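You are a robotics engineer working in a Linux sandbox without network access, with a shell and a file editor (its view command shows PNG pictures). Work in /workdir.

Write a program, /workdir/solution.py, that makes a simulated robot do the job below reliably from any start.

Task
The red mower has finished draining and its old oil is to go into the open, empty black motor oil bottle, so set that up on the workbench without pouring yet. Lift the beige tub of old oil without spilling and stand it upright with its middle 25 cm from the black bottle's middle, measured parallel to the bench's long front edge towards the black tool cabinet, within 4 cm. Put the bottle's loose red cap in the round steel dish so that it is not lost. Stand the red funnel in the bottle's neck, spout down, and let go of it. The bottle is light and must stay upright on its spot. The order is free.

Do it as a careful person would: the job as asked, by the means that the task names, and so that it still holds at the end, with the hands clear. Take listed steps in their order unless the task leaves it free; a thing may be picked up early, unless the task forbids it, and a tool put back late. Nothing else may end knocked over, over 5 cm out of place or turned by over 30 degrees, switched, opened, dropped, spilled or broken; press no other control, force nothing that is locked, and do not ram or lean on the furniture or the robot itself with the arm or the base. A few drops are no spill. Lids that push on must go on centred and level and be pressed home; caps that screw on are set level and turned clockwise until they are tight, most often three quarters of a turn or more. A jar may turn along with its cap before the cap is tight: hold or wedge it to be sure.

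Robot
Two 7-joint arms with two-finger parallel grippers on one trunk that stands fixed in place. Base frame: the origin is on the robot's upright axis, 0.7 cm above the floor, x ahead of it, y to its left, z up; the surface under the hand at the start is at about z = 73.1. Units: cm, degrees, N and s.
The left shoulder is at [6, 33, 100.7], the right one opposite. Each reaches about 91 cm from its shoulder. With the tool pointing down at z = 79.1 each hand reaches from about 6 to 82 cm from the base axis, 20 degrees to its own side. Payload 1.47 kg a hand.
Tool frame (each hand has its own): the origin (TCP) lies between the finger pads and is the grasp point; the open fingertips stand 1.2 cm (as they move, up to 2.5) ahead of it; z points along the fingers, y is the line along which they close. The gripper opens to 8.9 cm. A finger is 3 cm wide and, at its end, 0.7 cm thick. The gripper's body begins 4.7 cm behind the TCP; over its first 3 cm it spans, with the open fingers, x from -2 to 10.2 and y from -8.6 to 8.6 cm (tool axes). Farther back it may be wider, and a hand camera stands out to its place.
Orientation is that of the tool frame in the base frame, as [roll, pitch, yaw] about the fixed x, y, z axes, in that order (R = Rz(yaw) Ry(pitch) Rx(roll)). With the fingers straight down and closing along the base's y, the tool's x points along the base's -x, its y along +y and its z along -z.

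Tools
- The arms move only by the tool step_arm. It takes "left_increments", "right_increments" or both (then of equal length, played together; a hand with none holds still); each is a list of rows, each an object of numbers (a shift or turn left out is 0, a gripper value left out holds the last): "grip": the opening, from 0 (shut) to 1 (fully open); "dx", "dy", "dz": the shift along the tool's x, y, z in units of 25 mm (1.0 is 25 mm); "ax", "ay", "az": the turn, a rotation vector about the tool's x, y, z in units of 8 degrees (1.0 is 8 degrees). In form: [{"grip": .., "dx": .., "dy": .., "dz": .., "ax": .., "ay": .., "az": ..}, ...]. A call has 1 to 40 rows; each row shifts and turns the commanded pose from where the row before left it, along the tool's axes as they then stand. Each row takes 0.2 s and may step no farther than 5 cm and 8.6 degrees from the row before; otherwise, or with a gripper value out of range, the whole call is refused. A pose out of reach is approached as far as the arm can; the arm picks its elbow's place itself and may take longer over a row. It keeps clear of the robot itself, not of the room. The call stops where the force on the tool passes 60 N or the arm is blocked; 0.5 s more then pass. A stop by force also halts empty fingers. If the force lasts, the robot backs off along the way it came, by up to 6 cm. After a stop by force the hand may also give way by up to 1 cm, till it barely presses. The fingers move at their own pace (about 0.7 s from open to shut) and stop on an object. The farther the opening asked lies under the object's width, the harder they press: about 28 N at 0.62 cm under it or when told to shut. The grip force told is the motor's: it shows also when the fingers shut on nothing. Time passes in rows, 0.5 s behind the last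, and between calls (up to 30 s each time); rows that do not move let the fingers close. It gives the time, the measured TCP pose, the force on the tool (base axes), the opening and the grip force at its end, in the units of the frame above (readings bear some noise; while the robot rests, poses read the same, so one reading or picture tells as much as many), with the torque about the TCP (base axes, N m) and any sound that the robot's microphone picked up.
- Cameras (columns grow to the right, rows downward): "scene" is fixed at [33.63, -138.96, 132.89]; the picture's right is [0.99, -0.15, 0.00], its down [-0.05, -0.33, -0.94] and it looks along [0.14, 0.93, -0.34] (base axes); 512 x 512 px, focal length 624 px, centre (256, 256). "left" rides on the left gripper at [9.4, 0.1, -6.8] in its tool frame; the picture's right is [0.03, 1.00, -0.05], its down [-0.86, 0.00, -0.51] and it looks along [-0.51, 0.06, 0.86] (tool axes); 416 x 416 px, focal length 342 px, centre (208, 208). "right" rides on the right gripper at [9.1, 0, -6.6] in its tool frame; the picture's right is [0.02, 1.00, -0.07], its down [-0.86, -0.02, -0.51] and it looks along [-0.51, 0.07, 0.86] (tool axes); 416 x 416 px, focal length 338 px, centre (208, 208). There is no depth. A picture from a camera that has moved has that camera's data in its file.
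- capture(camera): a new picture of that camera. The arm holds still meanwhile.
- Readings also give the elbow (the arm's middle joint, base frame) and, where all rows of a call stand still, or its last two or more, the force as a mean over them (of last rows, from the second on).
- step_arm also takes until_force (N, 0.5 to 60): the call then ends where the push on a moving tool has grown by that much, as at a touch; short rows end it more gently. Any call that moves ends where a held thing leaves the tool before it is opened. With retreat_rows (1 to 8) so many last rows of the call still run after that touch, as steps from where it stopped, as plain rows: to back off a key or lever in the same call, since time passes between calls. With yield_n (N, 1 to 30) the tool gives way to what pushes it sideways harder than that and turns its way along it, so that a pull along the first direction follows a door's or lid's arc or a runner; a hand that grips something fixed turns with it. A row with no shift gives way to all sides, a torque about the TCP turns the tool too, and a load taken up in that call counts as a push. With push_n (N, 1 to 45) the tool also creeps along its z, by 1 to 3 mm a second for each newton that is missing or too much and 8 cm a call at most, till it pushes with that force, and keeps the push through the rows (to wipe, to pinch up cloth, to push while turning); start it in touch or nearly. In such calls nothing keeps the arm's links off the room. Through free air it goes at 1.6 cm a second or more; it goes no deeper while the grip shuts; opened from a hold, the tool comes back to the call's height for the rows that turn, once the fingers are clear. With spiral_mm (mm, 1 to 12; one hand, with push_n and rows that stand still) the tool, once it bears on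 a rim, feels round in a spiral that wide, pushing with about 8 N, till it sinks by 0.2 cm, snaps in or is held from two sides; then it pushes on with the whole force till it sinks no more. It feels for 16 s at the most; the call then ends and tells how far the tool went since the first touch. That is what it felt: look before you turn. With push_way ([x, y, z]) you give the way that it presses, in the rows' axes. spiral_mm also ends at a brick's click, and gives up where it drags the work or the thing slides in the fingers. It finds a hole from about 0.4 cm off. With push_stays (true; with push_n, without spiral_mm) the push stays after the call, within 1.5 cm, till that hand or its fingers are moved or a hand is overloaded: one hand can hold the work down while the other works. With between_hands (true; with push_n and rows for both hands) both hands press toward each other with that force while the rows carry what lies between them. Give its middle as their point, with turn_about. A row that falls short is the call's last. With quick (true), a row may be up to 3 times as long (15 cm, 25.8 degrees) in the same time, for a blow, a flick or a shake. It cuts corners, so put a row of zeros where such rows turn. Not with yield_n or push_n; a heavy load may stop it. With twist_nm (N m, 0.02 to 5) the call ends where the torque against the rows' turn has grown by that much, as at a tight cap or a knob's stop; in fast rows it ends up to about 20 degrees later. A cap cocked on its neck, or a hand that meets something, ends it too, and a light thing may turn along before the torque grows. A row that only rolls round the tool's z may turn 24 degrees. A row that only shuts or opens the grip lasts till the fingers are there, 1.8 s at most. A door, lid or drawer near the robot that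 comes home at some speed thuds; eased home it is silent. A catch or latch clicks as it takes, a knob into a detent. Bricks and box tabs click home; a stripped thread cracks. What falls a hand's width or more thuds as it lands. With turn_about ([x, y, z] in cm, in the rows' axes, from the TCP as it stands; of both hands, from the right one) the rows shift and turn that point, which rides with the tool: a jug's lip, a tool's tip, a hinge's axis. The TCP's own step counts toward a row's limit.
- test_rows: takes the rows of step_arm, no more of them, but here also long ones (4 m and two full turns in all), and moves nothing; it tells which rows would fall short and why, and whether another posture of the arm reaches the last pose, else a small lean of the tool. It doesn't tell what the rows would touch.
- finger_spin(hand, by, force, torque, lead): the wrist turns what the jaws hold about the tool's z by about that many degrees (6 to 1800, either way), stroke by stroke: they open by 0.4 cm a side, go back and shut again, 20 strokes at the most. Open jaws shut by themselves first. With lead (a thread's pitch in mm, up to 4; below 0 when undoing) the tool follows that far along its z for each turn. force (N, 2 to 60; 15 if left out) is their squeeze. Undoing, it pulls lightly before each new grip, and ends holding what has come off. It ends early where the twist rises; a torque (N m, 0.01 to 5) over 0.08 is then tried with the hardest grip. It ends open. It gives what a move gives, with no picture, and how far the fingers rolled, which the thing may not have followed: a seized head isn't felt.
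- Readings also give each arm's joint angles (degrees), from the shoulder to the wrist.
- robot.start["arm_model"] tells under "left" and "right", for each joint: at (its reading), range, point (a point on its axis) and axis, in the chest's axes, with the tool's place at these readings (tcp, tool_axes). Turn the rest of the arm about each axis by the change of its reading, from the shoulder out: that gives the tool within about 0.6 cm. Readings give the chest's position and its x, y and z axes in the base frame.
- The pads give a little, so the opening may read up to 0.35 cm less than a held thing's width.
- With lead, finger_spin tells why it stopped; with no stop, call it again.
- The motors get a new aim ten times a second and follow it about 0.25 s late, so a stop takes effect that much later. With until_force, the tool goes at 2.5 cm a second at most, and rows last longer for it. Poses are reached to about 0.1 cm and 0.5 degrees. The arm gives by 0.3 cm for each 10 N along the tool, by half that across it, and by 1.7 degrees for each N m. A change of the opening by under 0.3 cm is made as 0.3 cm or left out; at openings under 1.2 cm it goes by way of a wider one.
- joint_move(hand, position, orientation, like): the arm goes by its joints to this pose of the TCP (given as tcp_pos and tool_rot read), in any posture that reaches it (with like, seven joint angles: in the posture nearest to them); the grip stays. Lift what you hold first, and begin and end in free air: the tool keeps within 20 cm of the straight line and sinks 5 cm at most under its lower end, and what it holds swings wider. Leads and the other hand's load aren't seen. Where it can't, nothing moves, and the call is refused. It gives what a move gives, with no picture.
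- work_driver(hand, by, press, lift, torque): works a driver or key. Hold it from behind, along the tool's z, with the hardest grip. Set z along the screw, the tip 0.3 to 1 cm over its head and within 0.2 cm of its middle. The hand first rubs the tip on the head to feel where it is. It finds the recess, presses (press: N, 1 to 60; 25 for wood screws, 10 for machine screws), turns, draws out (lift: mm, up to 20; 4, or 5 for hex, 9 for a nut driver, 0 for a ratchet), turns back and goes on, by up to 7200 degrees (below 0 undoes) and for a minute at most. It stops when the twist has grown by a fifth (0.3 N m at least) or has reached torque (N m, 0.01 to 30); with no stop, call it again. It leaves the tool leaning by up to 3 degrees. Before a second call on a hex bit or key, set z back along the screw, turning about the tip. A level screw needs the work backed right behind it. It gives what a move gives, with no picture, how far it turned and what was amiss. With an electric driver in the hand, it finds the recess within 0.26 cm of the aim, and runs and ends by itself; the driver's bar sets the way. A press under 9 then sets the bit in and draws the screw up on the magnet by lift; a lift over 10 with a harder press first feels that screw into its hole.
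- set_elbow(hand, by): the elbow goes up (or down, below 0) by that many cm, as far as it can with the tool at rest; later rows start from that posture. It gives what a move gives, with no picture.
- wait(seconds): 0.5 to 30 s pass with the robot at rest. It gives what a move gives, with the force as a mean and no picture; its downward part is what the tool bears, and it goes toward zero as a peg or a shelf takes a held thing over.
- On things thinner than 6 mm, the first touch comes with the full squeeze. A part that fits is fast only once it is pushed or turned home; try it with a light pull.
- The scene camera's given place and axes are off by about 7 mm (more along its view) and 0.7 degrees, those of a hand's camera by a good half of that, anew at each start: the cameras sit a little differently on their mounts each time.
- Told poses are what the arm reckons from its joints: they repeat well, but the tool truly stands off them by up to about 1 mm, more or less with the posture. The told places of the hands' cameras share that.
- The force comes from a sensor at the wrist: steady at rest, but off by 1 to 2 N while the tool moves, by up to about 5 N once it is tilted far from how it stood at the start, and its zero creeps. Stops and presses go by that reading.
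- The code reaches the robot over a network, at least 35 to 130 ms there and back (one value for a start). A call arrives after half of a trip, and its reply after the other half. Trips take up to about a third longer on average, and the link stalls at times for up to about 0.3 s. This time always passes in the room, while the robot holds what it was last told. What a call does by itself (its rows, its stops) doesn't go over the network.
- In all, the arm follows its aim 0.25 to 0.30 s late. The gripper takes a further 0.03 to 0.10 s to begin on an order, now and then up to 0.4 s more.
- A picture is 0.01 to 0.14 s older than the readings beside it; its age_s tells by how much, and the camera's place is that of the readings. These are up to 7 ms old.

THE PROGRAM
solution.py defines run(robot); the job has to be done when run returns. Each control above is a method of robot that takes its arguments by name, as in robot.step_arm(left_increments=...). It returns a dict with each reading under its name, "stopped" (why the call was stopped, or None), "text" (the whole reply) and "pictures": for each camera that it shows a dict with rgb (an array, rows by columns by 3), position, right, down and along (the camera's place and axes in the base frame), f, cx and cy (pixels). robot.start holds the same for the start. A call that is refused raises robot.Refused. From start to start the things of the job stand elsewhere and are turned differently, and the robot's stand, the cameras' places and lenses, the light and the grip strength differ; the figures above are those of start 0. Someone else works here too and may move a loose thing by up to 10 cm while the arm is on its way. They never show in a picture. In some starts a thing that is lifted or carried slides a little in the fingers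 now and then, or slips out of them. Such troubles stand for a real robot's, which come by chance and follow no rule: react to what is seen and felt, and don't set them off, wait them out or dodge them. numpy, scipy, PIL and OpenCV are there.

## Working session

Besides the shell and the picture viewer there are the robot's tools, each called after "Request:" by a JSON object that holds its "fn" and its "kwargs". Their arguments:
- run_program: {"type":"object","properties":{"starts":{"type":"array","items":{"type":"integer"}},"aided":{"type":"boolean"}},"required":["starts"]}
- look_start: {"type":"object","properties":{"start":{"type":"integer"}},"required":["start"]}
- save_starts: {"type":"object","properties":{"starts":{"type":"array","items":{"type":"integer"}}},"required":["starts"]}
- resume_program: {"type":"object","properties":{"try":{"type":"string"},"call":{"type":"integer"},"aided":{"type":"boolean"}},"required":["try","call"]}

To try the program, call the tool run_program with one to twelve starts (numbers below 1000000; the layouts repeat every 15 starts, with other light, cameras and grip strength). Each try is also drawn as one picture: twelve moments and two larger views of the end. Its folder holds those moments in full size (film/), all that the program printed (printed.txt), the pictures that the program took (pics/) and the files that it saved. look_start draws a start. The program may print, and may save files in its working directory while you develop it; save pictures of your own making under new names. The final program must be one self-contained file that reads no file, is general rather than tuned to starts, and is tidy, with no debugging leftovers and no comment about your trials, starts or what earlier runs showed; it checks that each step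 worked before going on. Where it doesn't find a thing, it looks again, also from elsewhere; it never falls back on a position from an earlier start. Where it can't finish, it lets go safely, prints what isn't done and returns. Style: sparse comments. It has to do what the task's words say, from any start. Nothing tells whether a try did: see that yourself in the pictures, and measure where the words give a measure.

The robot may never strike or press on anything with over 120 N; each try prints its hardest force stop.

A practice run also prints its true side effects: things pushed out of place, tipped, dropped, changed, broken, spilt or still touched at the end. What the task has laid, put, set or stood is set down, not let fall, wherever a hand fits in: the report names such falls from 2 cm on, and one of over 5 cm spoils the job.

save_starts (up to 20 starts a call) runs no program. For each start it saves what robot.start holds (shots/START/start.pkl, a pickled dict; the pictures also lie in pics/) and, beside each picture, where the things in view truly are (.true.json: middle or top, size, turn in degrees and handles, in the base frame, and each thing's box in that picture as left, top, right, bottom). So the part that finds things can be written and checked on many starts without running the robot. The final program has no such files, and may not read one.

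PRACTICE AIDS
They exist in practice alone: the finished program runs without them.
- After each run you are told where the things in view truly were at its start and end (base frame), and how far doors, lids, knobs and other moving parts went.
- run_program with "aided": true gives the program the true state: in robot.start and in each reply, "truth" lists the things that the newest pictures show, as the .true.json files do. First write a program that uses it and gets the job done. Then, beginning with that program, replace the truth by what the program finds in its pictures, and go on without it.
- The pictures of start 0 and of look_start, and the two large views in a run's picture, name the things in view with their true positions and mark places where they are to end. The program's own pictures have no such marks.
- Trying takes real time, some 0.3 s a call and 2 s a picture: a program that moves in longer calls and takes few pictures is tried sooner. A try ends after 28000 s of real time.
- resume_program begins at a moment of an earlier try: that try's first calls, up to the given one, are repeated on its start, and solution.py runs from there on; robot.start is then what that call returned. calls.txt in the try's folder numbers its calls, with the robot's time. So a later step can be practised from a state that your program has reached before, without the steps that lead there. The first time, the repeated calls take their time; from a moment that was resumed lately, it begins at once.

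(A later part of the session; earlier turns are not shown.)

```bash
cd /workdir/dev; cat f_job.py
```

```text
# ---------------------------------------------------------------- the job

FINDERS = {"bottle": find_neck, "funnel": find_funnel, "cap": find_cap, "dish": find_dish, "tub": find_tub}
TUB_DISTANCE = 25.0
STANDOFF = 8.0
STAGES = np.linspace(0, 1, 5)

Grasp = namedtuple("Grasp", "arm pose opening widths then", defaults=(None,))


def apart(a, b):
    return np.linalg.norm(level(a - b))


def confirmed(check):
    with suppress(Failed):
        return check()
    return False


class Job:
    def __init__(self, robot):
        link = Link(robot)
        self.arms = left, right = [Arm(link, hand) for hand in HANDS]
        left.other, right.other = right, left
        self.bench = self.room = self.tab = None
        self.known = {}
        self.setbacks, self.chance = 0, np.random.default_rng(0)

    def ranked(self, options, rate, **limits):
        """After setbacks the preferences are shuffled a little, so that another plan gets its turn."""
        doubt = 0.4 * min(self.setbacks, 4)
        return ranked([(penalty + doubt * self.chance.random(), plan) for penalty, plan in options], rate, **limits)

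    # ------------------------------------------------------------ looking

    def look_round(self):
        views = []
        for arm in self.arms:
            for pose in () if arm.load else arm.tour:
                with suppress(Failed):
                    arm.travel(pose)
                    arm.grip(FULL_OPENING)
                    views.append(arm.look())
        return views

    def look_at(self, target, name, distance=42.0, leans=(-18, 0, 12)):
        """Yields pictures of a point, each from another side."""
        options = []
        for farther, flatter in ((0, 0), (9, 6), (-6, -8), (16, 16)):
            if len(options) < 3:
                options += [(arm, *option) for arm in self.arms if not arm.load
                            for option in arm.viewpoints(target, distance + farther, np.add(leans, flatter), [name])]
        while options:
            arm, pose, _ = options.pop(np.argmin([np.abs(q - a.joints).max() + apart(p[0], a.pose[0]) * 3
                                                  for a, p, q in options]))
            try:
                arm.travel(pose)
            except Failed:
                options = options[::2][1:]
                continue
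            arm.grip(FULL_OPENING)
            yield arm.look()
            options = [o for o in options if angle(o[1][1] @ LINE_OF_SIGHT, pose[1] @ LINE_OF_SIGHT) > 28]

    def note(self, name, thing):
        self.known[name] = self.room.things[name] = thing
        return thing

    def survey(self):
        views = self.look_round()
        self.bench = Bench(views, calibrate(views, {arm.hand: arm.camera for arm in self.arms}))
        self.room = Room(self.bench)
        self.take_stock(views)
        self.room.carve(views)
        for arm in self.arms:
            arm.room = self.room
        for depth, side in product((35, 15, 48), (0, 25, -25)):
            if len(self.known) == len(FINDERS):
                return
            spot = (self.bench.front + depth) * self.bench.inward + side * self.bench.rightward + (self.bench.z + 8) * UP
            views += islice(self.look_at(spot, None, 46), 2)
            self.take_stock(views)
            self.room.carve(views[-2:])

    def take_stock(self, views):
        for name, find in FINDERS.items():
            thing = self.known.get(name) or find(views, self.bench)
            if thing:
                self.note(name, thing)

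    def recall(self, name):
        return self.known.get(name) or self.locate(name)

    def locate(self, name):
        """Finds a thing anew: first round its last place, then all over the bench."""
        known, views, found = self.known.get(name), [], None
        for view in islice(self.look_at(known.middle, name), 4) if known else ():
            views = views[-1:] + [view]
            found = len(views) > 1 and FINDERS[name](views, self.bench, known, known.middle)
            if found:
                break
        if not found:
            views = self.look_round()
            found = FINDERS[name](views, self.bench, known)
        if not found:
            raise Failed(f"the {name} was not found")
        if name == "funnel":
            self.tab = found.tab(views)
        return self.note(name, found)

    # ------------------------------------------------------------ handling

    def pick(self, name, grasps):
        """Takes hold of a thing, once a look from just before the grasp shows it where the plan has it."""
        for _ in range(5):
            thing = self.locate(name)
            grasp = next((g for g in grasps(thing) if g.arm.way(backed(g.pose, STANDOFF), g.opening)), None)
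            if grasp is None:
                raise Failed(f"there is no room to handle the {name}")
            arm = grasp.arm
            arm.grip(grasp.opening)
            arm.travel(backed(grasp.pose, STANDOFF))
            now = thing.fitted([arm.look()], (0.5, 0.5, 0.02, 0.05 * (thing.axis[2] < 0.9), 0))
            if now.support > 0.6 and apart(now.origin, thing.origin) < 0.7 and angle(now.axis, thing.axis) < 6:
                break
        else:
            raise Failed(f"the {name} does not stay where it is seen")
        pose = shifted(turned(grasp.pose, matrix(swing(thing.axis, now.axis)), thing.origin), now.origin - thing.origin)
        if not arm.move(pose, step=0.5, until_force=6):
            arm.grip(0)
            if grasp.widths[0] < arm.opening < grasp.widths[1]:
                arm.load = now.relative(arm.pose)
                del self.room.things[name]
                return grasp
        arm.grip(grasp.opening)
        arm.move(backed(pose, STANDOFF), step=2)
        raise Failed(f"the grasp at the {name} missed")

    def set_down(self, arm, drop, force):
        """Lowers the load by about that much, till it is felt to stand."""
        goal = shifted(arm.pose, -drop * UP)
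        for _ in range(3):
            if not arm.move(shifted(goal, -0.6 * UP), step=0.3, until_force=force) or arm.pose[0][2] < goal[0][2] + 2:
                break

    def release(self, arm, name, opening, standoff=STANDOFF):
        self.note(name, arm.held)
        arm.load = None
        arm.grip(opening)
        arm.move(backed(arm.pose, standoff), step=1.5)

    def let_go(self, name):
        """Puts down whatever a hand still holds, or notes where it was lost and draws the hand back."""
        for arm in self.arms:
            with suppress(Failed):
                if arm.load:
                    self.put_aside(arm, name)
            if arm.load:
                arm.lost, arm.load = arm.held, None
            if arm.lost:
                lost, arm.lost = arm.lost, None
                self.note(name, lost.at(lost.origin + (self.bench.z - lost.bottom) * UP))
                with suppress(Failed):
                    arm.grip(arm.opening + 3)
                    arm.move(backed(arm.pose, STANDOFF), step=2)

    def put_aside(self, arm, name):
        drop = arm.held.bottom - self.bench.z
        spots = [np.array([x, y, 0.0]) for x, y in product(range(-24, 25, 6), repeat=2)]
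        spot, _ = choose([(0.05 * np.linalg.norm(s), s) for s in spots if self.bench.holds(arm.held.middle + s, 8)],
                         lambda s: arm.margin([arm.pose, shifted(arm.pose, s), shifted(arm.pose, s - drop * UP)],
                                              arm.opening, arm.load, q=arm.joints), least=-1)
        if spot is not None:
            arm.move(shifted(arm.pose, spot), shifted(arm.pose, spot - max(drop - 4, 0) * UP), step=2, gentle=True)
        self.set_down(arm, arm.held.bottom - self.bench.z, 10 if name == "tub" else 3)
        self.release(arm, name, arm.opening + 2.5)

    # ------------------------------------------------------------ the cap

    def cap_grasps(self, cap):
        grip = level(cap.origin) + (cap.bottom + 2.8) * UP
        to_dish = level(self.known["dish"].origin - grip) + Dish.floor * UP
        yaws = range(0, 360, 20) if abs(cap.axis[2]) > 0.7 else bearing(cap.axis) + np.arange(0, 360, 90)
        options = []
        for arm, yaw, lean, off in product(self.arms, yaws, (0, 20, -20, 40, -40), (0, 0.8, -0.8)):
            pose = grip + 0.35 * bool(lean) * UP + off * heading(yaw), downward(yaw, lean)
            penalty = 0.03 * abs(lean) + 2 * abs(off) + 0.01 * apart(grip + to_dish, arm.chain.shoulder)
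            options.append((penalty, Grasp(arm, pose, 6.5, (1.6, 4.6))))

        def rate(grasp):
            ends = grasp.pose, shifted(grasp.pose, to_dish)
            if not grasp.arm.postures(ends):
                return -np.inf
            return min(grasp.arm.margin([backed(pose, STANDOFF + 4), pose], grasp.opening, ignore=ignore)
                       for pose, ignore in zip(ends, (["cap"], ["cap", "dish"])))

        return (grasp for grasp, _ in self.ranked(options, rate) if self.cap_way(grasp.arm, grasp.pose, cap))

    def cap_way(self, arm, pose, cap, q=None):
        """Legs that take the cap over the dish, rising to its rim only near it."""
        dish, load = self.known["dish"], cap.relative(pose)
        lifts = dish.origin[2] + 1.5 - cap.bottom + np.array([0, 6, 14, 22])
        legs = arm.level_way(pose, level(dish.origin - cap.origin), lifts, load, ["cap", "dish"], q)
        low = legs and [shifted(p, -2.6 * ramp(apart(p[0], legs[-1][0]), 11, 17) * UP) for p in route(legs, 1.8)]
        return low if low and arm.margin([pose] + low, 4.0, load, ["cap", "dish"], q) > 1 else legs

    def stow_cap(self):
        dish = self.locate("dish")
        arm = self.pick("cap", self.cap_grasps).arm
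        for _ in range(3):
            arm.carry(self.cap_way(arm, arm.pose, arm.held, arm.joints))
            if agreement([arm.look()], "bare", dish.rings(((3, -1.5), (5.5, -1.5)))).mean() > 0.12:
                dish = self.locate("dish")
            if apart(dish.origin, arm.held.origin) < 2:
                self.set_down(arm, arm.held.bottom - self.bench.z - Dish.floor * dish.scale, 3)
                return self.release(arm, "cap", arm.opening + 1.5, 12)
        raise Failed("the dish does not stay where it is seen")

    def cap_stowed(self):
        dish, cap = self.recall("dish"), self.recall("cap")
        if apart(cap.origin, dish.origin) > 20:
            return False
        views = list(islice(self.look_at(dish.origin, "dish", 36, (-18, 0)), 2))
        dish = self.note("dish", find_dish(views, self.bench, dish, dish.origin) or dish)
        grid = self.bench.grid(Dish.floor + 1.5, 0.4, dish.origin, 8)
        red = band_mean(agreement(views, "red", grid), 0, 1.0, 0.4) * (np.linalg.norm(level(grid - dish.origin), axis=-1) < 5)
        for spot in peaks(red, grid, 0.6, 1):
            return bool(self.note("cap", cap.at(spot)))
        return False

    # ------------------------------------------------------------ the funnel

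    def funnel_grasps(self, funnel):
        if funnel.axis[2] < 0.3:
            yield from self.rim_grasps(funnel)
        yield from self.spout_grasps(funnel)

    def rest_spots(self, funnel):
        """Roomy places to lay the funnel down, each with a penalty."""
        grid = self.bench.grid(3.0, 3.0).reshape(-1, 3)
        grid = grid[self.bench.holds(grid, 13) & (grid[:, 0] < 62) & (np.abs(grid[:, 1]) < 48)]
        room = self.room.gaps(np.c_[grid, np.zeros(len(grid))], self.room.solids(["funnel"]))
        penalty = (0.2 * np.maximum(15 - np.minimum(room, self.bench.depth(grid) - 3), 0)
                   + 0.03 * np.linalg.norm(level(grid - funnel.middle), axis=1))
        spots = []
        for i in np.argsort(penalty):
            if len(spots) < 5 and all(apart(grid[i], spot) > 7 for _, spot in spots):
                spots.append((penalty[i] - penalty.min(), grid[i]))
        return spots

    def tipping(self, pose, funnel, turns, shift, lift):
        """The way on which a held funnel is lifted, then shifted while it goes through these turns."""
        return [shifted(turned(pose, rot, funnel.middle),
                        share * shift + (funnel.bottom + lift - funnel.turned(rot, funnel.middle).bottom) * UP)
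                for rot, share in zip(turns, STAGES)]

    def spout_holds(self, funnel):
        if funnel.axis[2] > 0.7:
            for yaw in range(0, 360, 20):
                rot = matrix(swing(UP, funnel.axis)) @ downward(yaw, 52)
                off = 90 if self.tab is None else angle(self.tab, heading(yaw))
                yield 0.015 * max(0, abs(off - 85) - 30), (funnel.along(9.9) - 0.8 * rot[:, 2], rot)
        else:
            for flip, lean, aside in product((0, 180), (0, 20, 38, -10), (0, 20, -20)):
                rot = turn(level(funnel.axis), aside) @ downward(bearing(funnel.axis) + flip, lean if flip else -lean)
                grip = funnel.along(9.0) - 1.3 * rot[:, 2] + (0.012 * abs(lean) + 0.025 * abs(aside)) * UP
                yield 0.02 * abs(lean) + 0.05 * abs(aside), (grip, rot)

    def spout_grasps(self, funnel):
        """Holds on the spout, each with the way on which the funnel is then laid on its side, mouth free."""
        def grasp(arm, pose, spot, twist, lift):
            tilt = max(0, angle(funnel.axis, -UP) - 76)
            over = pose[1][:, 1] if tilt > 95 else swing(funnel.axis, -UP)
            turns = [turn(UP, twist * share) @ turn(over, tilt * share) for share in STAGES]
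            way = self.tipping(pose, funnel, turns, level(spot - funnel.middle), lift)
            return Grasp(arm, pose, 5.0, (0.9, 2.6), way + [shifted(way[-1], (self.bench.z + 3 - funnel.bottom - lift) * UP)])

        def rate(plan):
            q, arm, pose, spot = plan[:4]
            way, load = grasp(*plan[1:]).then, funnel.relative(pose)
            down = shifted(way[-1], -2.5 * UP)
            carrying = arm.postures([pose, *way, down], q)
            if not carrying:
                return -np.inf
            margin = min(arm.margin([down, backed(down, STANDOFF)], 4.5, None, ["funnel"], carrying[-1]),
                         arm.clearance(carrying, 1.7, load, ["funnel"]),
                         3 - 0.03 * (np.abs(carrying)[:, 2].max() - 50))
            if margin > 0:
                laid = funnel.lying(level(spot) + self.bench.z * UP, bearing(load.carried(down).axis))
                margin = min(margin, choose(islice(self.rim_options(laid, None), 4), lambda g: self.rim_margin(laid, g))[1])
            return margin

        holds = []
        for arm, (penalty, pose) in product(self.arms, self.spout_holds(funnel)):
            reaching = arm.postures([backed(pose, STANDOFF), pose])
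            margin = min(3.0, arm.clearance(reaching, 5.0, None, ["funnel"])) if reaching else 0
            if margin > 0.4:
                penalty += 3 - margin + 0.02 * max(0, apart(pose[0], arm.chain.shoulder) - 50)
                holds.append((penalty, (reaching[-1], arm, pose)))
        for lift in (3, 12, 24):
            options = [(penalty + far + 0.006 * abs(twist), (*hold, spot, twist, lift)) for (penalty, hold), (far, spot), twist
                       in product(holds, self.rest_spots(funnel), (0, -45, 45, -90, 90, -150, 150))]
            for plan, _ in self.ranked(sorted(options, key=lambda option: option[0])[:300], rate):
                yield grasp(*plan[1:])

    def rim_options(self, funnel, tab):
        """Pinches of the wall round from the rim's highest point, each with a way that turns the spout down."""
        top = frame(funnel.axis, UP - [0.01, 0, 0])[:, 1]
        slope = np.radians(Funnel.slope)
        escapes = [(draw * level(funnel.axis), 3) for draw in (0, 8, -8, 18)]
        escapes += [(-back * self.bench.inward, lift) for back, lift in ((0, 12), (15, 24))]
        for (shift, lift), round_by, flip in product(escapes, (0, -20, 20, -40, 40, -60, 60, -80, 80), (1, -1)):
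            out = turn(funnel.axis, round_by) @ top
            if tab is None or angle(out, tab) > 38:
                rot = frame(np.cos(slope) * funnel.axis - np.sin(slope) * out, flip * out)
                pose = funnel.along(0.3) + (Funnel.radius * funnel.scale - 0.1) * out + 0.3 * rot[:, 2], rot
                way = self.tipping(pose, funnel, [matrix(swing(funnel.axis, -UP) * share) for share in STAGES], shift, lift)
                penalty = 0.02 * abs(round_by) + 0.05 * (np.linalg.norm(shift) + lift - 3)
                yield from ((penalty, Grasp(arm, pose, 3.6, (0.25, 1.5), way)) for arm in self.arms)

    def rim_margin(self, funnel, grasp):
        arm, load = grasp.arm, funnel.relative(grasp.pose)
        reaching = arm.postures([backed(grasp.pose, STANDOFF), grasp.pose])
        if not reaching or not self.bench.holds(load.carried(grasp.then[-1]).middle, 4):
            return -np.inf
        return min(arm.clearance(reaching, grasp.opening, None, ["funnel"]),
                   arm.margin([grasp.pose] + grasp.then, 1.0, load, ["funnel"], reaching[-1]))

    def rim_grasps(self, funnel):
        options = list(self.rim_options(funnel, self.tab))
        at_neck = {}

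        def rate(grasp):
            load = funnel.relative(grasp.pose)
            key = grasp.arm.hand, load.origin[1] > 0
            if key not in at_neck:
                at_neck[key] = next((margin for _, margin in self.over_neck(grasp.arm, load)), -np.inf)
            return min(at_neck[key], self.rim_margin(funnel, grasp))

        return (grasp for grasp, _ in self.ranked(options, rate))

    def aimed(self, pose, load, height):
        """The pose near this one that holds the funnel upright, its tip that high over the bottle's mouth."""
        rot = matrix(swing(pose[1] @ load.axis, -UP)) @ pose[1]
        return self.known["bottle"].origin + height * UP - rot @ load.tip, rot

    def over_neck(self, arm, load):
        """Poses from which to lower the funnel into the neck, with their clearance."""
        def rate(pose):
            seated = shifted(pose, -10 * UP)
            return arm.margin([shifted(pose, 3 * UP), seated, backed(seated, STANDOFF)], 3.0, ignore=["funnel", "bottle"])

        upright = self.aimed(arm.pose, load, 0)
        return self.ranked([(0.004 * abs(twist), self.aimed(turned(upright, turn(UP, twist), upright[0]), load, 5.0))
                            for twist in range(-180, 180, 20)], rate, enough=5.0)

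    def sight_funnel(self, arm, views):
        """Measures how the funnel sits in the hand."""
        now = arm.held.fitted(views, (0.7, 0.7, 0.7, 0.15, 0), (2, 1.5, 1, 0.6, 0.3))
        if now.support < 0.55:
            raise Failed("the funnel does not sit right in the fingers")
        arm.load = now.relative(arm.pose)

    def line_up(self, arm):
        """Brings the held funnel's tip over the neck; gives the arms that have both in sight."""
        for _ in range(3):
            self.sight_funnel(arm, [arm.look()])
            pose = next((pose for pose, _ in self.over_neck(arm, arm.load) if arm.way(pose, arm.opening)), None)
            if pose is None:
                raise Failed("there is no room over the bottle")
            arm.travel(pose)
            neck = self.known["bottle"]
            side = list(islice(self.look_at(neck.origin + 2 * UP, "bottle", 32, (18, 32)), 1))
            views = [arm.look()] + side
            self.sight_funnel(arm, views)
            now = neck.fitted(views, (0.4, 0.4, 0.03, 0, 0), (0.6, 0.3, 0.2))
            if now.support < 0.5 or apart(now.origin, neck.origin) > 0.7:
                arm.move(shifted(arm.pose, 4 * UP))
                arm.go(shifted(arm.pose, 22 * unit(level(arm.home[0] - neck.origin))))
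                self.locate("bottle")
                continue
            self.note("bottle", now)
            return [arm] + [arm.other] * len(side)
        raise Failed("the bottle does not stay where it is seen")

    def insert(self, arm, eyes):
        mouth = self.known["bottle"].origin
        for _ in range(4):
            arm.move(self.aimed(arm.pose, arm.load, 2.6), step=1.5)
            self.sight_funnel(arm, [eye.look() for eye in eyes])
            arm.move(self.aimed(arm.pose, arm.load, 2.2), step=1)
            if arm.move(self.aimed(arm.pose, arm.load, -0.2), step=0.25, until_force=2.5):
                continue
            self.sight_funnel(arm, [eye.look() for eye in eyes])
            if apart(arm.held.tip, mouth) > 0.9:
                arm.move(shifted(arm.pose, 3 * UP), step=1)
                continue
            for _ in range(3):
                arm.move(self.aimed(arm.pose, arm.load, -5.6), step=0.25, until_force=2.5)
                if mouth[2] - arm.held.tip[2] > 3.7:
                    return self.release(arm, "funnel", 3.0)
        arm.move(shifted(arm.pose, (mouth[2] + 5 - arm.held.tip[2]) * UP), step=1.5)
        raise Failed("the spout does not go into the neck")

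    def seat_funnel(self):
        self.locate("bottle")
        for _ in range(3):
            grasp = self.pick("funnel", self.funnel_grasps)
            arm = grasp.arm
            arm.carry(grasp.then)
            if arm.held.axis[2] < -0.9:
                return self.insert(arm, self.line_up(arm))
            self.set_down(arm, 3.0, 3)
            self.release(arm, "funnel", 4.5)
        raise Failed("the funnel's rim cannot be reached")

    def funnel_seated(self):
        neck, funnel, views = self.recall("bottle"), self.recall("funnel"), []
        if apart(funnel.tip, neck.origin) > 6:
            return False
        for view in islice(self.look_at(neck.origin + 4 * UP, "funnel", 36, (10, 25)), 3):
            views.append(view)
            cone = len(views) > 1 and find_seated_funnel(views, self.bench, funnel, neck)
            if cone:
                throat = level(cone.along(7.7)) + neck.origin[2] * UP
                self.note("bottle", neck if apart(throat, neck.origin) < 1 else neck.at(throat))
                self.note("funnel", funnel.at(cone.origin, cone.axis))
                return True
        self.known["funnel"] = funnel.at(level(neck.origin) + self.bench.z * UP, UP)
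        return False

    # ------------------------------------------------------------ the tub

    def tub_goal(self, tub):
        """The asked place, given up by a little where something stands too near."""
        goal = level(self.recall("bottle").origin) + TUB_DISTANCE * self.bench.rightward + tub.origin[2] * UP
        options = [(0.0, goal)] + [(0.4 * far, goal + far * heading(yaw)) for far in (1.2, 2.4) for yaw in range(0, 360, 45)]
        solids = self.room.solids(["tub"])
        return choose(options, lambda spot: self.room.gaps(tub.at(spot).spheres(), solids).min(), 1.5, -np.inf)[0]

    def tub_grasps(self, tub):
        to_goal = self.tub_goal(tub) - tub.origin
        options = []
        for arm, side, flip, lean in product(self.arms, range(0, 360, 20), (90, -90), (0, -12, 12, -24, 24, -36, 36)):
            pose = backed((tub.origin + Tub.wall * tub.scale * heading(side), downward(side + flip, lean)), 0.025 * abs(lean) - 1.1)
            reach = max(apart(pose[0] + shift, arm.chain.shoulder) for shift in (0, to_goal))
            if reach < 88:
                options.append((0.05 * abs(lean) + 0.04 * max(0, reach - 66), Grasp(arm, pose, 3.6, (0.2, 1.4))))

        def rate(grasp):
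            ends = grasp.pose, shifted(grasp.pose, to_goal)
            if not grasp.arm.postures([shifted(pose, 4 * UP) for pose in ends]):
                return -np.inf
            return min(grasp.arm.margin([backed(pose, STANDOFF), pose], grasp.opening, ignore=["tub"]) for pose in ends)

        return (grasp for grasp, _ in self.ranked(options, rate) if self.tub_way(grasp.arm, grasp.pose, tub))

    def tub_way(self, arm, pose, tub, q=None):
        return arm.level_way(pose, self.tub_goal(tub) - tub.origin, (3.5, 7.0), tub.relative(pose), ["tub"], q)

    def place_tub(self):
        arm = self.pick("tub", self.tub_grasps).arm
        height = arm.pose[0][2]
        arm.carry(self.tub_way(arm, arm.pose, arm.held, arm.joints), gentle=True)
        self.set_down(arm, arm.pose[0][2] - height, 9)
        self.release(arm, "tub", 3.6)

    def tub_placed(self):
        return apart(self.locate("tub").origin, self.recall("bottle").origin + TUB_DISTANCE * self.bench.rightward) < 3

    # ------------------------------------------------------------ all of it

    def achieve(self, name, act, done):
        """Does a step till a look shows it done; otherwise gives what stood in the way."""
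        for self.setbacks in range(6):
            trouble = "it did not stay there"
            try:
                act()
            except Exception as failure:
                trouble = failure
                self.let_go(name)
            if confirmed(done):
                return None
        return trouble

    def work(self):
        """Does the steps, then goes over them once more; gives what is left undone."""
        steps = {"the cap is not in the dish": ("cap", self.stow_cap, self.cap_stowed),
                 "the funnel does not stand in the bottle": ("funnel", self.seat_funnel, self.funnel_seated),
                 "the tub does not stand at its place": ("tub", self.place_tub, self.tub_placed)}
        for step in steps.values():
            self.achieve(*step)
        troubles = {complaint: self.achieve(name, act, done) for complaint, (name, act, done) in steps.items()
                    if not confirmed(done)}
        return [f"{complaint}: {trouble}" for complaint, trouble in troubles.items() if trouble]


def run(robot):
    job = Job(robot)
    try:
        job.survey()
        undone = job.work()
    except Exception as failure:
        undone = [f"the job was given up: {failure}"]
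    for arm in job.arms:
        with suppress(Failed):
            arm.park()
    for line in undone:
        print("Not done:", line)
```

```bash
cd /workdir/dev; cat a_core.py d_room.py
```

```text
from collections import namedtuple
from contextlib import suppress
from functools import cached_property
from itertools import combinations, islice, product

import cv2
import numpy as np
from scipy import ndimage, optimize
from scipy.spatial.distance import cdist
from scipy.spatial.transform import Rotation

UP = np.array([0.0, 0.0, 1.0])
HANDS = ("left", "right")
SIDE = {"left": 1.0, "right": -1.0}
WOOD = np.array([1.0, 0.73, 0.57])
AREA = np.array([[8.0, -72.0], [104.0, 68.0]])
FULL_OPENING = 8.9
LENS, LINE_OF_SIGHT = np.array([9.25, 0.0, -6.7]), np.array([-0.51, 0.0, 0.86])

# The tipped mower overhangs the bench beyond this distance from the front edge and above this height.
MOWER_DEPTH, MOWER_HEIGHT = 54.0, 27.0

# Chrome tools mirror the wood and escape the height map, so their corner of the bench is shunned.
TOOLS_OFFSET, TOOLS_DEPTH, TOOLS_HEIGHT = 51.0, 32.0, 11.0

# Tool position, yaw and lean for the first look round; each hand's last pose is also where it parks.
SURVEY = {
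    "left": (((30, 4, 125), 0, -3), ((48, 4, 120), 0, 8), ((42, 28, 124), 25, 0), ((46, 24, 122), 95, -5),
             ((48, 16, 122), 180, -10), ((52, 24, 122), 305, 12), ((42, 46, 124), 275, 0)),
    "right": (((30, -14, 125), 0, -3), ((54, -12, 119), -3, 5), ((50, -22, 121), -65, 0), ((38, -34, 124), -105, 0),
              ((46, -26, 122), 180, -10), ((50, -40, 122), 98, 3), ((40, -46, 124), 38, 5)),
}


class Failed(Exception):
    pass


# ---------------------------------------------------------------- geometry

def unit(v):
    v = np.asarray(v, float)
    return v / np.linalg.norm(v, axis=-1, keepdims=True)


def turn(axis, degrees):
    return Rotation.from_rotvec(unit(axis) * np.radians(degrees)).as_matrix()


def rotvec(matrix):
    return cv2.Rodrigues(np.ascontiguousarray(matrix))[0].ravel()


def matrix(vector):
    return cv2.Rodrigues(np.asarray(vector, float))[0]


def heading(degrees):
    return np.array([np.cos(np.radians(degrees)), np.sin(np.radians(degrees)), 0.0])


def downward(yaw=0.0, lean=0.0):
    """Tool axes with the fingers down, then leaning towards the heading yaw."""
    return turn(UP, yaw) @ turn([0, -1, 0], lean) @ np.diag([-1.0, 1.0, -1.0])


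def frame(z, y):
    z = unit(z)
    y = unit(y - z * (z @ y))
    return np.column_stack([np.cross(y, z), y, z])


def across(axis):
    u = unit(np.cross(axis, UP if abs(axis[2]) < 0.9 else [1.0, 0, 0]))
    return u, np.cross(axis, u)


def swing(a, b):
    """Rotation vector of the shortest turn from direction a to direction b."""
    n = np.cross(a, b)
    return n / (np.linalg.norm(n) + 1e-12) * np.arctan2(np.linalg.norm(n), a @ b)


def angle(a, b):
    return np.degrees(np.arccos(np.clip(unit(a) @ unit(b), -1, 1)))


def bearing(v):
    return np.degrees(np.arctan2(v[1], v[0]))


def route(poses, step=4.0, swivel=8.0, gentle=False):
    """The pose after each row along straight legs, the first pose included."""
    out = [poses[0]]
    for (p0, r0), (p1, r1) in zip(poses, poses[1:]):
        w = rotvec(r1 @ r0.T)
        count = max(np.linalg.norm(p1 - p0) / step, np.degrees(np.linalg.norm(w)) / swivel)
        if count < 1e-4:
            continue
        if gentle:
            shares = (1 - np.cos(np.linspace(0, np.pi, int(count * 1.6) + 4))) / 2
        else:
            shares = np.linspace(0, 1, int(np.ceil(count)) + 1)
        out += [(p0 + (p1 - p0) * s, matrix(w * s) @ r0) for s in shares[1:]]
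    return out


def as_rows(poses):
    rows = []
    for (p0, r0), (p1, r1) in zip(poses, poses[1:]):
        values = np.r_[r0.T @ (p1 - p0) / 2.5, np.degrees(rotvec(r0.T @ r1)) / 8]
        rows.append(dict(zip(("dx", "dy", "dz", "ax", "ay", "az"), map(float, values))))
    return rows


class Chain:
    """Kinematics of one arm."""

    def __init__(self, start, hand):
        model = start["arm_model"][hand]
        origin, axes = np.array(start["chest position"]), np.array(start["chest axes"])
        self.side = SIDE[hand]
        self.zero = np.array(model["at"])
        self.low, self.high = np.array(model["range"]).T + [[2], [-2]]
        self.points = origin + np.array(model["point"]) @ axes
        self.axes = unit(np.array(model["axis"]) @ axes)
        self.tcp = origin + np.array(model["tcp"]) @ axes
        self.tool = Rotation.from_matrix((np.array(model["tool_axes"]) @ axes).T).as_matrix()
        self.shoulder = self.points[0]

    def forward(self, q):
        rot, shift = np.eye(3), np.zeros(3)
        points, axes = np.empty((7, 3)), np.empty((7, 3))
        for i, change in enumerate(np.radians(q - self.zero)):
            points[i], axes[i] = rot @ self.points[i] + shift, rot @ self.axes[i]
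            rot = rot @ matrix(self.axes[i] * change)
            shift = points[i] - rot @ self.points[i]
        return rot @ self.tcp + shift, rot @ self.tool, points, axes

    def slack(self, q):
        return np.minimum(q - self.low, self.high - q).min()

    def solve(self, pos, rot, q, elbow=1.0):
        """Joint angles near q that reach the pose, or None; elbow is how readily the elbow swings out."""
        weights = np.array([1, 1, elbow, 1, 1, 1, 1])
        for _ in range(40):
            p, r, points, axes = self.forward(q)
            error = np.r_[(pos - p) / 30, rotvec(rot @ r.T)]
            if np.abs(error).max() < 2e-3:
                return q
            jac = np.vstack([np.cross(axes, p - points).T / 30, axes.T]) * weights
            step = weights * (jac.T @ np.linalg.solve(jac @ jac.T + 1e-3 * np.eye(6), error))
            step *= min(1.0, 0.5 / (np.abs(step).max() + 1e-9))
            q = np.clip(q + np.degrees(step), self.low, self.high)
        return None

    def posture(self, pos, rot):
        """Elbow-up joint angles for a pose, or None."""
        base = bearing(pos - 25 * rot[:, 2] - self.shoulder)
        yaw = bearing(-matrix(swing(rot[:, 2], -UP)) @ rot[:, 0])
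        roll = self.side * ((yaw - base) % 360 - 180)
        for last in (roll, -roll)[:1 + (abs(roll) > 110)]:
            q = self.solve(pos, rot, np.array([-self.side * base, -10, 0, 110, 0, 70, last]), 0.25)
            if q is not None and q[3] > 28 and abs(q[2]) < 45 and self.slack(q) > 3:
                return q
        return None


# ---------------------------------------------------------------- obstacles

def hand_spheres(opening):
    half, tip = opening / 2, fingertip(opening)
    finger = np.array([[-0.75, half + 0.4, tip - 0.75, 0.8], [0.75, half + 0.4, tip - 0.75, 0.8],
                       [0, half + 0.9, tip - 2.6, 1.5], [0, half + 1.8, -2.6, 2.1], [0, half / 2 + 3.8, -5.6, 2.5],
                       [0, 3, -10, 3.5]])
    body = [[9.3, 0, -7.6, 2.4], [6, 0, -10.3, 1.8], [-5.8, 0, -11.5, 2.8],
            [0, 0, -15, 4.6], [0, 0, -20, 4.6], [0, 0, -25, 5.0]]
    return np.vstack([finger, finger * [1, -1, 1, 1], body])


def placed(spheres, pose):
    return np.c_[pose[0] + spheres[:, :3] @ pose[1].T, spheres[:, 3]]


def rod(a, b, radius, count=6):
    return np.c_[np.linspace(a, b, count), np.full(count, radius)]


def sphere_gaps(spheres, others):
    return (cdist(spheres[:, :3], others[:, :3]) - others[:, 3]).min(1) - spheres[:, 3]


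class Room:
    """The bench, the job's things on it and a height map of everything else."""

    def __init__(self, bench):
        self.bench, self.things = bench, {}
        self.grid = bench.grid(0, 1.0)
        self.voxels = self.grid[:, :, None] + np.arange(0.5, 27)[:, None] * UP
        self.votes = np.zeros(self.voxels.shape, np.int16)
        self.seen, self.footprints = np.zeros((2,) + self.grid.shape[:-1], np.uint8)
        self.heights = self.field = None

    def spheres(self, name):
        thing = self.things[name]
        return bottle_spheres(thing, self.bench.rightward) if name == "bottle" else thing.spheres()

    def hull(self, name):
        if name == "bottle":
            return np.vstack([s[:3] + s[3] * corners(*[(-1, 1)] * 3) for s in self.spheres(name)])
        return self.things[name].rings(self.things[name].cover)

    def carve(self, views):
        """Space is empty where views look through it onto bare wood."""
        hulls = [self.hull(name) for name in self.things]
        for hull in hulls:
            cv2.fillConvexPoly(self.footprints, cv2.convexHull(np.round(hull[:, 1::-1] - AREA[0, ::-1]).astype(np.int32)), 1)
        for view in views:
            pixels = np.moveaxis(np.indices(view.clear.shape)[::-1], 0, -1).astype(float)
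            telling = view.clear * self.bench.holds(view.onto(pixels, self.bench.z), 0.5)
            for hull in hulls:
                view.fill(telling, hull, 0)
            self.votes += sample(np.dstack([telling * view.bare, telling * view.foreign, telling]), view.project(self.voxels)) > 0.5
            self.seen = np.minimum(self.seen + view.sees(self.grid), 2)
        bare, foreign, cast = np.moveaxis(self.votes, -1, 0)
        empty = bare > foreign // 3
        evidence = np.where(empty, foreign / 3 - bare, np.where(foreign >= np.maximum(2, 0.4 * cast), 1.0, -0.05))
        heights = np.pad(evidence, ((0, 0), (0, 0), (1, 0))).cumsum(2).argmax(2)
        ceiling = np.logical_and.accumulate(~empty | (np.arange(27) < heights[..., None]), axis=2).sum(2)
        heights = np.where(self.seen < 2, ceiling, np.minimum(ceiling, heights + np.clip(2 * heights - 7, 0, 6)))
        heights = ndimage.grey_opening(heights * self.bench.holds(self.grid, 0.5) * (self.footprints == 0), 2)
        self.heights = heights * (heights > 1)
        self.field = ndimage.distance_transform_edt(np.arange(50) >= self.heights[..., None]) - 0.7

    def solids(self, ignore=()):
        return [self.spheres(name) for name in self.things if name not in ignore]

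    def gaps(self, spheres, solids):
        """Free distance round each sphere, the bench top itself left aside."""
        centres, radii = spheres[:, :3], spheres[:, 3]
        cells = (centres - np.r_[AREA[0], self.bench.z + 0.5]).T
        depth, height = self.bench.depth(centres), centres[:, 2] - self.bench.z
        bottle = self.things.get("bottle")
        mower = np.maximum(MOWER_DEPTH * (bottle.scale if bottle else 0.95) - depth, MOWER_HEIGHT - height)
        gaps = np.minimum(ndimage.map_coordinates(self.field, cells, order=1, mode="nearest"), mower) - radii
        if bottle:
            offset = (centres - bottle.origin) @ self.bench.rightward
            tools = np.max([TOOLS_OFFSET - offset, TOOLS_DEPTH - depth, height - TOOLS_HEIGHT], axis=0)
            gaps = np.minimum(gaps, np.maximum(tools - radii, 1.5))
        return np.minimum(gaps, sphere_gaps(spheres, np.vstack(solids))) if solids else gaps
```

```bash
cd /workdir/dev; cat e_arm.py z_log.py off.py
```

```text
# ---------------------------------------------------------------- the arms

def shifted(pose, shift):
    return pose[0] + shift, pose[1]


def backed(pose, distance):
    return shifted(pose, -distance * pose[1][:, 2])


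def turned(pose, rot, pivot):
    return pivot + rot @ (pose[0] - pivot), rot @ pose[1]


def level(v):
    return v * [1, 1, 0]


def ranked(options, rate, enough=3.0, least=0.4):
    """Of (penalty, plan) options, yields plans with their clearance, by falling clearance less penalty."""
    waiting, rated = sorted(options, key=lambda option: -option[0]), []
    while waiting or rated:
        if rated and (not waiting or rated[-1][0] >= enough - waiting[-1][0]):
            yield rated.pop()[1:]
            continue
        penalty, plan = waiting.pop()
        margin = min(rate(plan), enough)
        if margin >= least:
            rated = sorted(rated + [(margin - penalty, plan, margin)], key=lambda entry: entry[0])


def choose(options, rate, enough=3.0, least=0.4):
    return next(ranked(options, rate, enough, least), (None, -np.inf))


class Link:
    """The robot's controls and its latest readings."""

    def __init__(self, robot):
        self.robot, self.state = robot, robot.start

    def call(self, control, **arguments):
        try:
            self.state = getattr(self.robot, control)(**arguments)
        except self.robot.Refused as refusal:
            raise Failed(f"a move was refused ({refusal})") from None
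        return self.state


class Arm:
    """One arm's readings, pictures and clearance-checked moves."""

    def __init__(self, link, hand):
        self.link, self.hand = link, hand
        self.chain, self.camera = Chain(link.state, hand), Camera(hand)
        self.tour = [(np.array(pos, float), downward(yaw, lean)) for pos, yaw, lean in SURVEY[hand]]
        self.home = self.tour[-1]
        self.parked = self.chain.posture(*self.home)
        self.other = self.room = self.load = self.lost = None

    def reading(self, name):
        return np.array(self.link.state[f"{self.hand}_{name}"], float)

    @property
    def pose(self):
        return self.reading("tcp_pos"), Rotation.from_euler("xyz", self.reading("tool_rot"), degrees=True).as_matrix()

    @property
    def joints(self):
        return self.reading("joint angles")

    @property
    def opening(self):
        return float(self.reading("opening"))

    @property
    def held(self):
        return self.load.carried(self.pose)

    def look(self):
        picture = self.link.robot.capture(camera=self.hand)["pictures"][self.hand]
        return View(picture, self.camera, self.pose, self.opening)

    def grip(self, opening):
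        if abs(opening - self.opening) > 0.2:
            self.link.call("step_arm", **{f"{self.hand}_increments": [{"grip": min(1.0, opening / FULL_OPENING)}]})

    def check(self, reply):
        """Whether a move ended at an expected touch; raises if it went wrong."""
        stopped = reply["stopped"] or ""
        if self.load and ("left the tool" in stopped or self.opening < 0.1):
            self.lost, self.load = self.held, None
            raise Failed("it slipped out of the fingers")
        if "as much as was asked" in stopped:
            return True
        if stopped or "out of reach" in reply["text"]:
            raise Failed(f"the {self.hand} arm fell short ({stopped or 'out of reach'})")
        return False

    def move(self, *poses, step=4.0, swivel=8.0, gentle=False, **options):
        rows = as_rows(route([self.pose, *poses], step, swivel, gentle))
        return any(self.check(self.link.call("step_arm", **{f"{self.hand}_increments": rows[i:i + 40]}, **options))
                   for i in range(0, len(rows), 40))

    def jump(self, pose, like):
        euler = Rotation.from_matrix(pose[1]).as_euler("xyz", degrees=True)
        self.check(self.link.call("joint_move", hand=self.hand, position=pose[0].tolist(), orientation=euler.tolist(),
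                                  like=like.tolist()))

    def parts(self, q, opening):
        """Spheres round the hand, the forearm and the upper arm with its column."""
        pos, rot, joints, axes = self.chain.forward(q)
        elbow = joints[4] + axes[4] * ((joints[3] - joints[4]) @ axes[4])
        upper = np.vstack([rod(joints[0], joints[2], 6.0), rod(joints[0], joints[0] - 28 * UP, 7.0)])
        return (pos, rot), placed(hand_spheres(opening), (pos, rot)), rod(joints[4], elbow, 6.0), upper

    def clearance(self, postures, opening, load=None, ignore=()):
        """The least free distance round arm and load; a load is forgiven what it touches at first."""
        other = self.other
        solids = self.room.solids(ignore) + [[np.r_[other.chain.shoulder, 13.0]]]
        solids += other.parts(other.joints if other.load else other.parked, FULL_OPENING)[1:]
        least, spheres, poses = np.inf, [], []
        for q in postures:
            pose, hand, forearm, upper = self.parts(q, opening)
            body = np.vstack([hand[hand[:, 3] > 1], forearm])
            least = min(least, sphere_gaps(hand, upper).min(), 3 * (body[:, 2] - body[:, 3] - self.room.bench.z).min(),
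                        self.chain.slack(q) / 4)
            spheres += [hand, forearm]
            poses.append(pose)
        if load:
            balls = load.spheres()
            cargo = np.array([placed(balls, pose) for pose in poses])
            gaps = self.room.gaps(np.vstack(cargo), solids).reshape(len(poses), -1)
            pardon = np.maximum(0, 2 - gaps[0] - 0.2 * np.linalg.norm((cargo - cargo[0])[..., :2], axis=-1))
            least = min(least, (gaps + pardon).min())
        return min(least, self.room.gaps(np.vstack(spheres), solids).min())

    def postures(self, poses, q=None):
        """Joint angles along straight legs, or None where the arm cannot follow them."""
        q = self.chain.posture(*poses[0]) if q is None else q
        found = []
        for pose in route(poses, 2.5, 9):
            before, q = q, None if q is None else self.chain.solve(*pose, q)
            if q is None or q[3] < 25 or np.abs(q - before).max() > 30:
                return None
            found.append(q)
        return found

    def margin(self, poses, opening, load=None, ignore=(), q=None):
        postures = self.postures(poses, q)
        return self.clearance(postures, opening, load, ignore) if postures else -np.inf

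    def exits(self, pose, q, opening, wanted):
        """Clear ways from a pose out into free air, shortest first, each with its last joint angles."""
        bench = self.room.bench
        need = min(wanted, self.clearance([q], opening, self.load) - 1 / wanted)
        found = []
        for height, depth in ((26 if self.load else 18, 70), (30, 44), (38, 38), (46, 32), (52, 22)):
            back = -bench.inward * max(0, bench.depth(pose[0]) - depth)
            rise = max(0, bench.z + height - pose[0][2])
            for first in (UP * min(rise, 14), -8 * pose[1][:, 2], UP * rise, back, 0 * UP):
                legs = [pose, shifted(pose, first), shifted(pose, back + UP * rise)]
                postures = self.postures(legs, q)
                if postures and self.clearance(postures, opening, self.load) >= need:
                    legs[1:] = [b for a, b in zip(legs, legs[1:]) if np.abs(b[0] - a[0]).max() > 0.01]
                    found.append((legs, postures[-1]))
                    break
        return found

    def way(self, goal, opening):
        """The lowest clear way to a pose: straight legs, then joint angles to swing to and more legs."""
        start, q, end = self.pose, self.joints, self.chain.posture(*goal)
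        if end is None:
            return None
        if self.room is None:
            return [], end, [goal]
        straight = self.postures([start, goal], q)
        if straight and np.abs(straight[-1] - end)[3:].max() < 12:
            need = min(2.5, self.clearance([q, end], opening, self.load) - 0.4)
            if self.clearance(straight, opening, self.load) >= need:
                return [goal], None, []
        for wanted in (2.5, 1.0):
            pairs = product(*(enumerate(self.exits(*ends, opening, wanted)) for ends in ((start, q), (goal, end))))
            for (_, (out, a)), (_, (down, b)) in sorted(pairs, key=lambda pair: pair[0][0] + pair[1][0]):
                sweep = np.linspace(a, b, int(np.abs(b - a).max() / 6) + 3)
                if self.clearance(sweep, opening, self.load) >= wanted + 1:
                    return out[1:], b, down[::-1]
        return None

    def level_way(self, start, span, lifts, load, ignore=(), q=None):
        """Legs on which a load is lifted as little as may be and taken along span, round what is in the way."""
        sideways = np.cross(UP, span) / (np.linalg.norm(span) + 1e-6)
        options = []
        for lift, share, offset in product(lifts, (0.1, 0.5, 0.9), (0, -4, 4, -8, 8, -14, 14, -22, 22)):
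            corner = share * span + offset * sideways
            detour = np.linalg.norm(corner) + np.linalg.norm(span - corner) - np.linalg.norm(span)
            if self.room.bench.holds(load.carried(start).origin + corner, load.radius) if offset else share == 0.5:
                stops = [0 * span, corner, span] if offset else [0 * span, span]
                options.append((0.04 * detour + 0.6 * (lift - lifts[0]), [shifted(start, s + lift * UP) for s in stops]))
        arrived = load.carried(shifted(start, span + lifts[-1] * UP)).spheres()
        enough = min(3.0, self.margin([start], 4.0, load, ignore, q), self.room.gaps(arrived, self.room.solids(ignore)).min())
        return choose(options, lambda legs: self.margin([start] + legs, 4.0, load, ignore, q),
                      max(enough, 1.0), np.clip(enough - 0.3, -1.5, 0.4))[0]

    def carry(self, legs, gentle=False):
        if legs is None:
            raise Failed("there is no clear way for the load")
        self.move(*legs, step=2, swivel=6, gentle=gentle)

    def travel(self, goal):
        if not self.other.load:
            self.other.park()
        self.go(goal)

    def go(self, goal):
        way = self.way(goal, self.opening)
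        if way is None:
            raise Failed(f"the {self.hand} arm has no clear way")
        out, q, down = way
        self.move(*out, gentle=bool(self.load))
        if down:
            self.jump(down[0], q)
        if down[1:]:
            self.move(*down[1:], gentle=bool(self.load))

    def park(self):
        if np.linalg.norm(self.pose[0] - self.home[0]) > 1:
            self.go(self.home)

    def viewpoints(self, target, distance, leans, ignore=()):
        """Poses from which the camera has a clear sight of a point, with their joint angles."""
        solids = self.room.solids(ignore)
        if self.other.load:
            solids += self.other.parts(self.other.joints, self.other.opening)[1:3]
        for yaw, lean in product(range(0, 360, 30), leans):
            rot = downward(yaw, lean)
            sight = rot @ LINE_OF_SIGHT
            pose = target - distance * sight - rot @ LENS, rot
            if self.room.gaps(rod(target - 9 * sight, target - distance * sight, 0, 12), solids).min() > 2.5:
                q = self.chain.posture(*pose)
                if q is not None and self.clearance([q], FULL_OPENING) > 4:
                    yield pose, q


# ---- practice-only logging
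import pickle as _pk, builtins as _b, time as _t, traceback as _tb
_L = dict(shots=[], truth={}, n=0, depth=0, time=0, tag="")
np.set_printoptions(precision=2, suppress=True, linewidth=200)
def _log(*a):
    with open("log.txt", "a") as f: _b.print("%3d %5.1f " % (_L["n"], _L["time"]) + " " * _L["depth"], *a, file=f)
def _truth(r):
    t = r.get("truth")
    if isinstance(t, dict): t = t["things"]
    for x in t or []:
        if x["name"] == "lid" and max(x["size"]) > 5.2: continue
        _L["truth"][x["name"]] = x
    return t
def _show(x):
    if isinstance(x, Solid): return "%s(%s %s k%.2f s%.2f)" % (type(x).__name__, x.origin, x.axis, x.scale, x.support)
    if isinstance(x, Grasp): return "Grasp(%s %s z%s then=%s)" % (x.arm.hand, x.pose[0], x.pose[1][:, 2], bool(x.then))
    if isinstance(x, Arm): return x.hand + (" holds " + _show(x.held) + (" tip %s" % x.held.tip if isinstance(x.load, Funnel) else "") if x.load else "")
    if isinstance(x, (str, bool, int, type(None), np.bool_)): return str(x)
    if isinstance(x, float): return "%.2f" % x
    if isinstance(x, np.ndarray) and x.size <= 3: return str(x)
    return "."
_call = Link.call
def _call2(self, control, **kw):
    try: r = _call(self, control, **kw)
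    except Failed as e:
        _log("REFUSED", control, e); raise
    _L["n"] += 1; _L["time"] = r["time_s"]
    h = kw.get("hand") or ("left" if "left_increments" in kw else "right")
    extra = {k: v for k, v in r.items() if k not in self.robot.start and "allow a turn" not in k and "stopped" not in k and "mean" not in k}
    rows = kw.get(h + "_increments", [])
    _log("~", control[:5], h[0], rows[0] if len(rows) == 1 and "grip" in rows[0] else len(rows), r[h + "_tcp_pos"], "F", r[h + "_force"], "o", r[h + "_opening"], "q", np.round(r[h + "_joint angles"]).astype(int).tolist(), ("STOP " + r["stopped"][:90]) if r["stopped"] else "", str(extra)[:200] if extra else "")
    return r
Link.call = _call2
def _look(self):
    r = self.link.robot.capture(camera=self.hand); _L["n"] += 1
    pic = dict(r["pictures"][self.hand], camera=self.hand, tag=_L["tag"], truth=_truth(r), poses={self.hand: self.pose}, opening={self.hand: self.opening}, n=_L["n"])
    _L["shots"].append(pic); _log("~ look", self.hand[0], "#%d" % (len(_L["shots"]) - 1))
    return View(r["pictures"][self.hand], self.camera, self.pose, self.opening)
Arm.look = _look
_NAMES = dict(funnel="funnel", cap="lid", tub="plastic tub", dish="steel parts dish", bottle="motor oil bottle")
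def _wrap(name, fn):
    def inner(self, *a, **k):
        quiet = name in ("note", "sight_funnel")
        if not quiet: _log(">", name, *map(_show, a))
        _L["depth"] += 1; old = _L["tag"]; _L["tag"] = old if old == "survey" else name; t = _t.process_time()
        try: r = fn(self, *a, **k)
        except Failed as e:
            if not getattr(e, "told", 0): _log("FAILED", name, e)
            e.told = 1; raise
        except Exception as e:
            if not getattr(e, "told", 0): _log("FAILED CRASH", name, _tb.format_exc())
            e.told = 1; raise
        finally: _L["depth"] -= 1; _L["tag"] = old
        x = _L["truth"].get(_NAMES.get(a[0])) if name == "note" else _L["truth"].get("funnel") if name == "sight_funnel" else None
        if r is not None and name != "locate" and _show(r) != "." or quiet:
            _log("<", name, _show(a[0] if name == "sight_funnel" else r), "%.1fs" % (_t.process_time() - t), ("TRUE", x["centre"], x["tilt"]) if x else "")
        return r
    return inner
for _n, _f in list(vars(Job).items()):
    if callable(_f) and not _n.startswith("_") and _n not in ("ranked", "tipping", "spout_holds", "cap_way", "tub_way", "tub_goal", "funnel_grasps", "recall", "over_neck", "look_at", "rim_options", "rim_margin", "uprighting", "aimed", "rest_spots", "laying"):
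        setattr(Job, _n, _wrap(_n, _f))
_init = Job.__init__
def _init2(self, robot):
    _init(self, robot); _L["job"] = self
Job.__init__ = _init2
_run = run
def run(robot):
    try: _run(robot)
    finally:
        j = _L["job"]
        _pk.dump(dict(start=robot.start, shots=_L["shots"], cal=({a.hand: (a.camera.mount, a.camera.gain) for a in j.arms}, j.bench and j.bench.z)), open("shots.pkl", "wb"))
import glob,pickle,time,sys,os
for f in sorted(glob.glob('/workdir/dev/[a-h]_*.py')): exec(compile(open(f).read(),f,'exec'))
from mont import mont
np.set_printoptions(precision=2,suppress=True,linewidth=200)
OLD=['006_start0']+[f'007_start{s}' for s in (1,2,3,4,5,6,7,9,10,12)]
RUNS=[f'00{8+(s>7)}_start{s}' for s in range(15)]
def load(run,cal=True):
    D=pickle.load(open(f'/workdir/runs/{run}/shots.pkl','rb'))
    mounts={h:Camera(h) for h in HANDS}
    cf=f'/workdir/my/cal_{run}.pkl'; z=None
    if cal and os.path.exists(cf): mounts,z=pickle.load(open(cf,'rb'))
    if cal and 'cal' in D:
        z=D['cal'][1]
        for h in HANDS: mounts[h].mount,mounts[h].gain=D['cal'][0][h]
    V=[];T={}
    for s in D['shots']:
        h=s['camera']
        for x in s.get('truth') or []:
            if x['name']=='lid' and x['size'][0]>5: continue
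            T[x['name']]=x
        if h=='scene': continue
        v=View(s,mounts[h],s['poses'][h],s['opening'][h]); v.tag=s['tag']; v.truth=dict(T); v.all=s.get('truth'); V.append(v)
    return V,mounts,z
def tagged(V,*t): return [v for v in V if v.tag in t]
```

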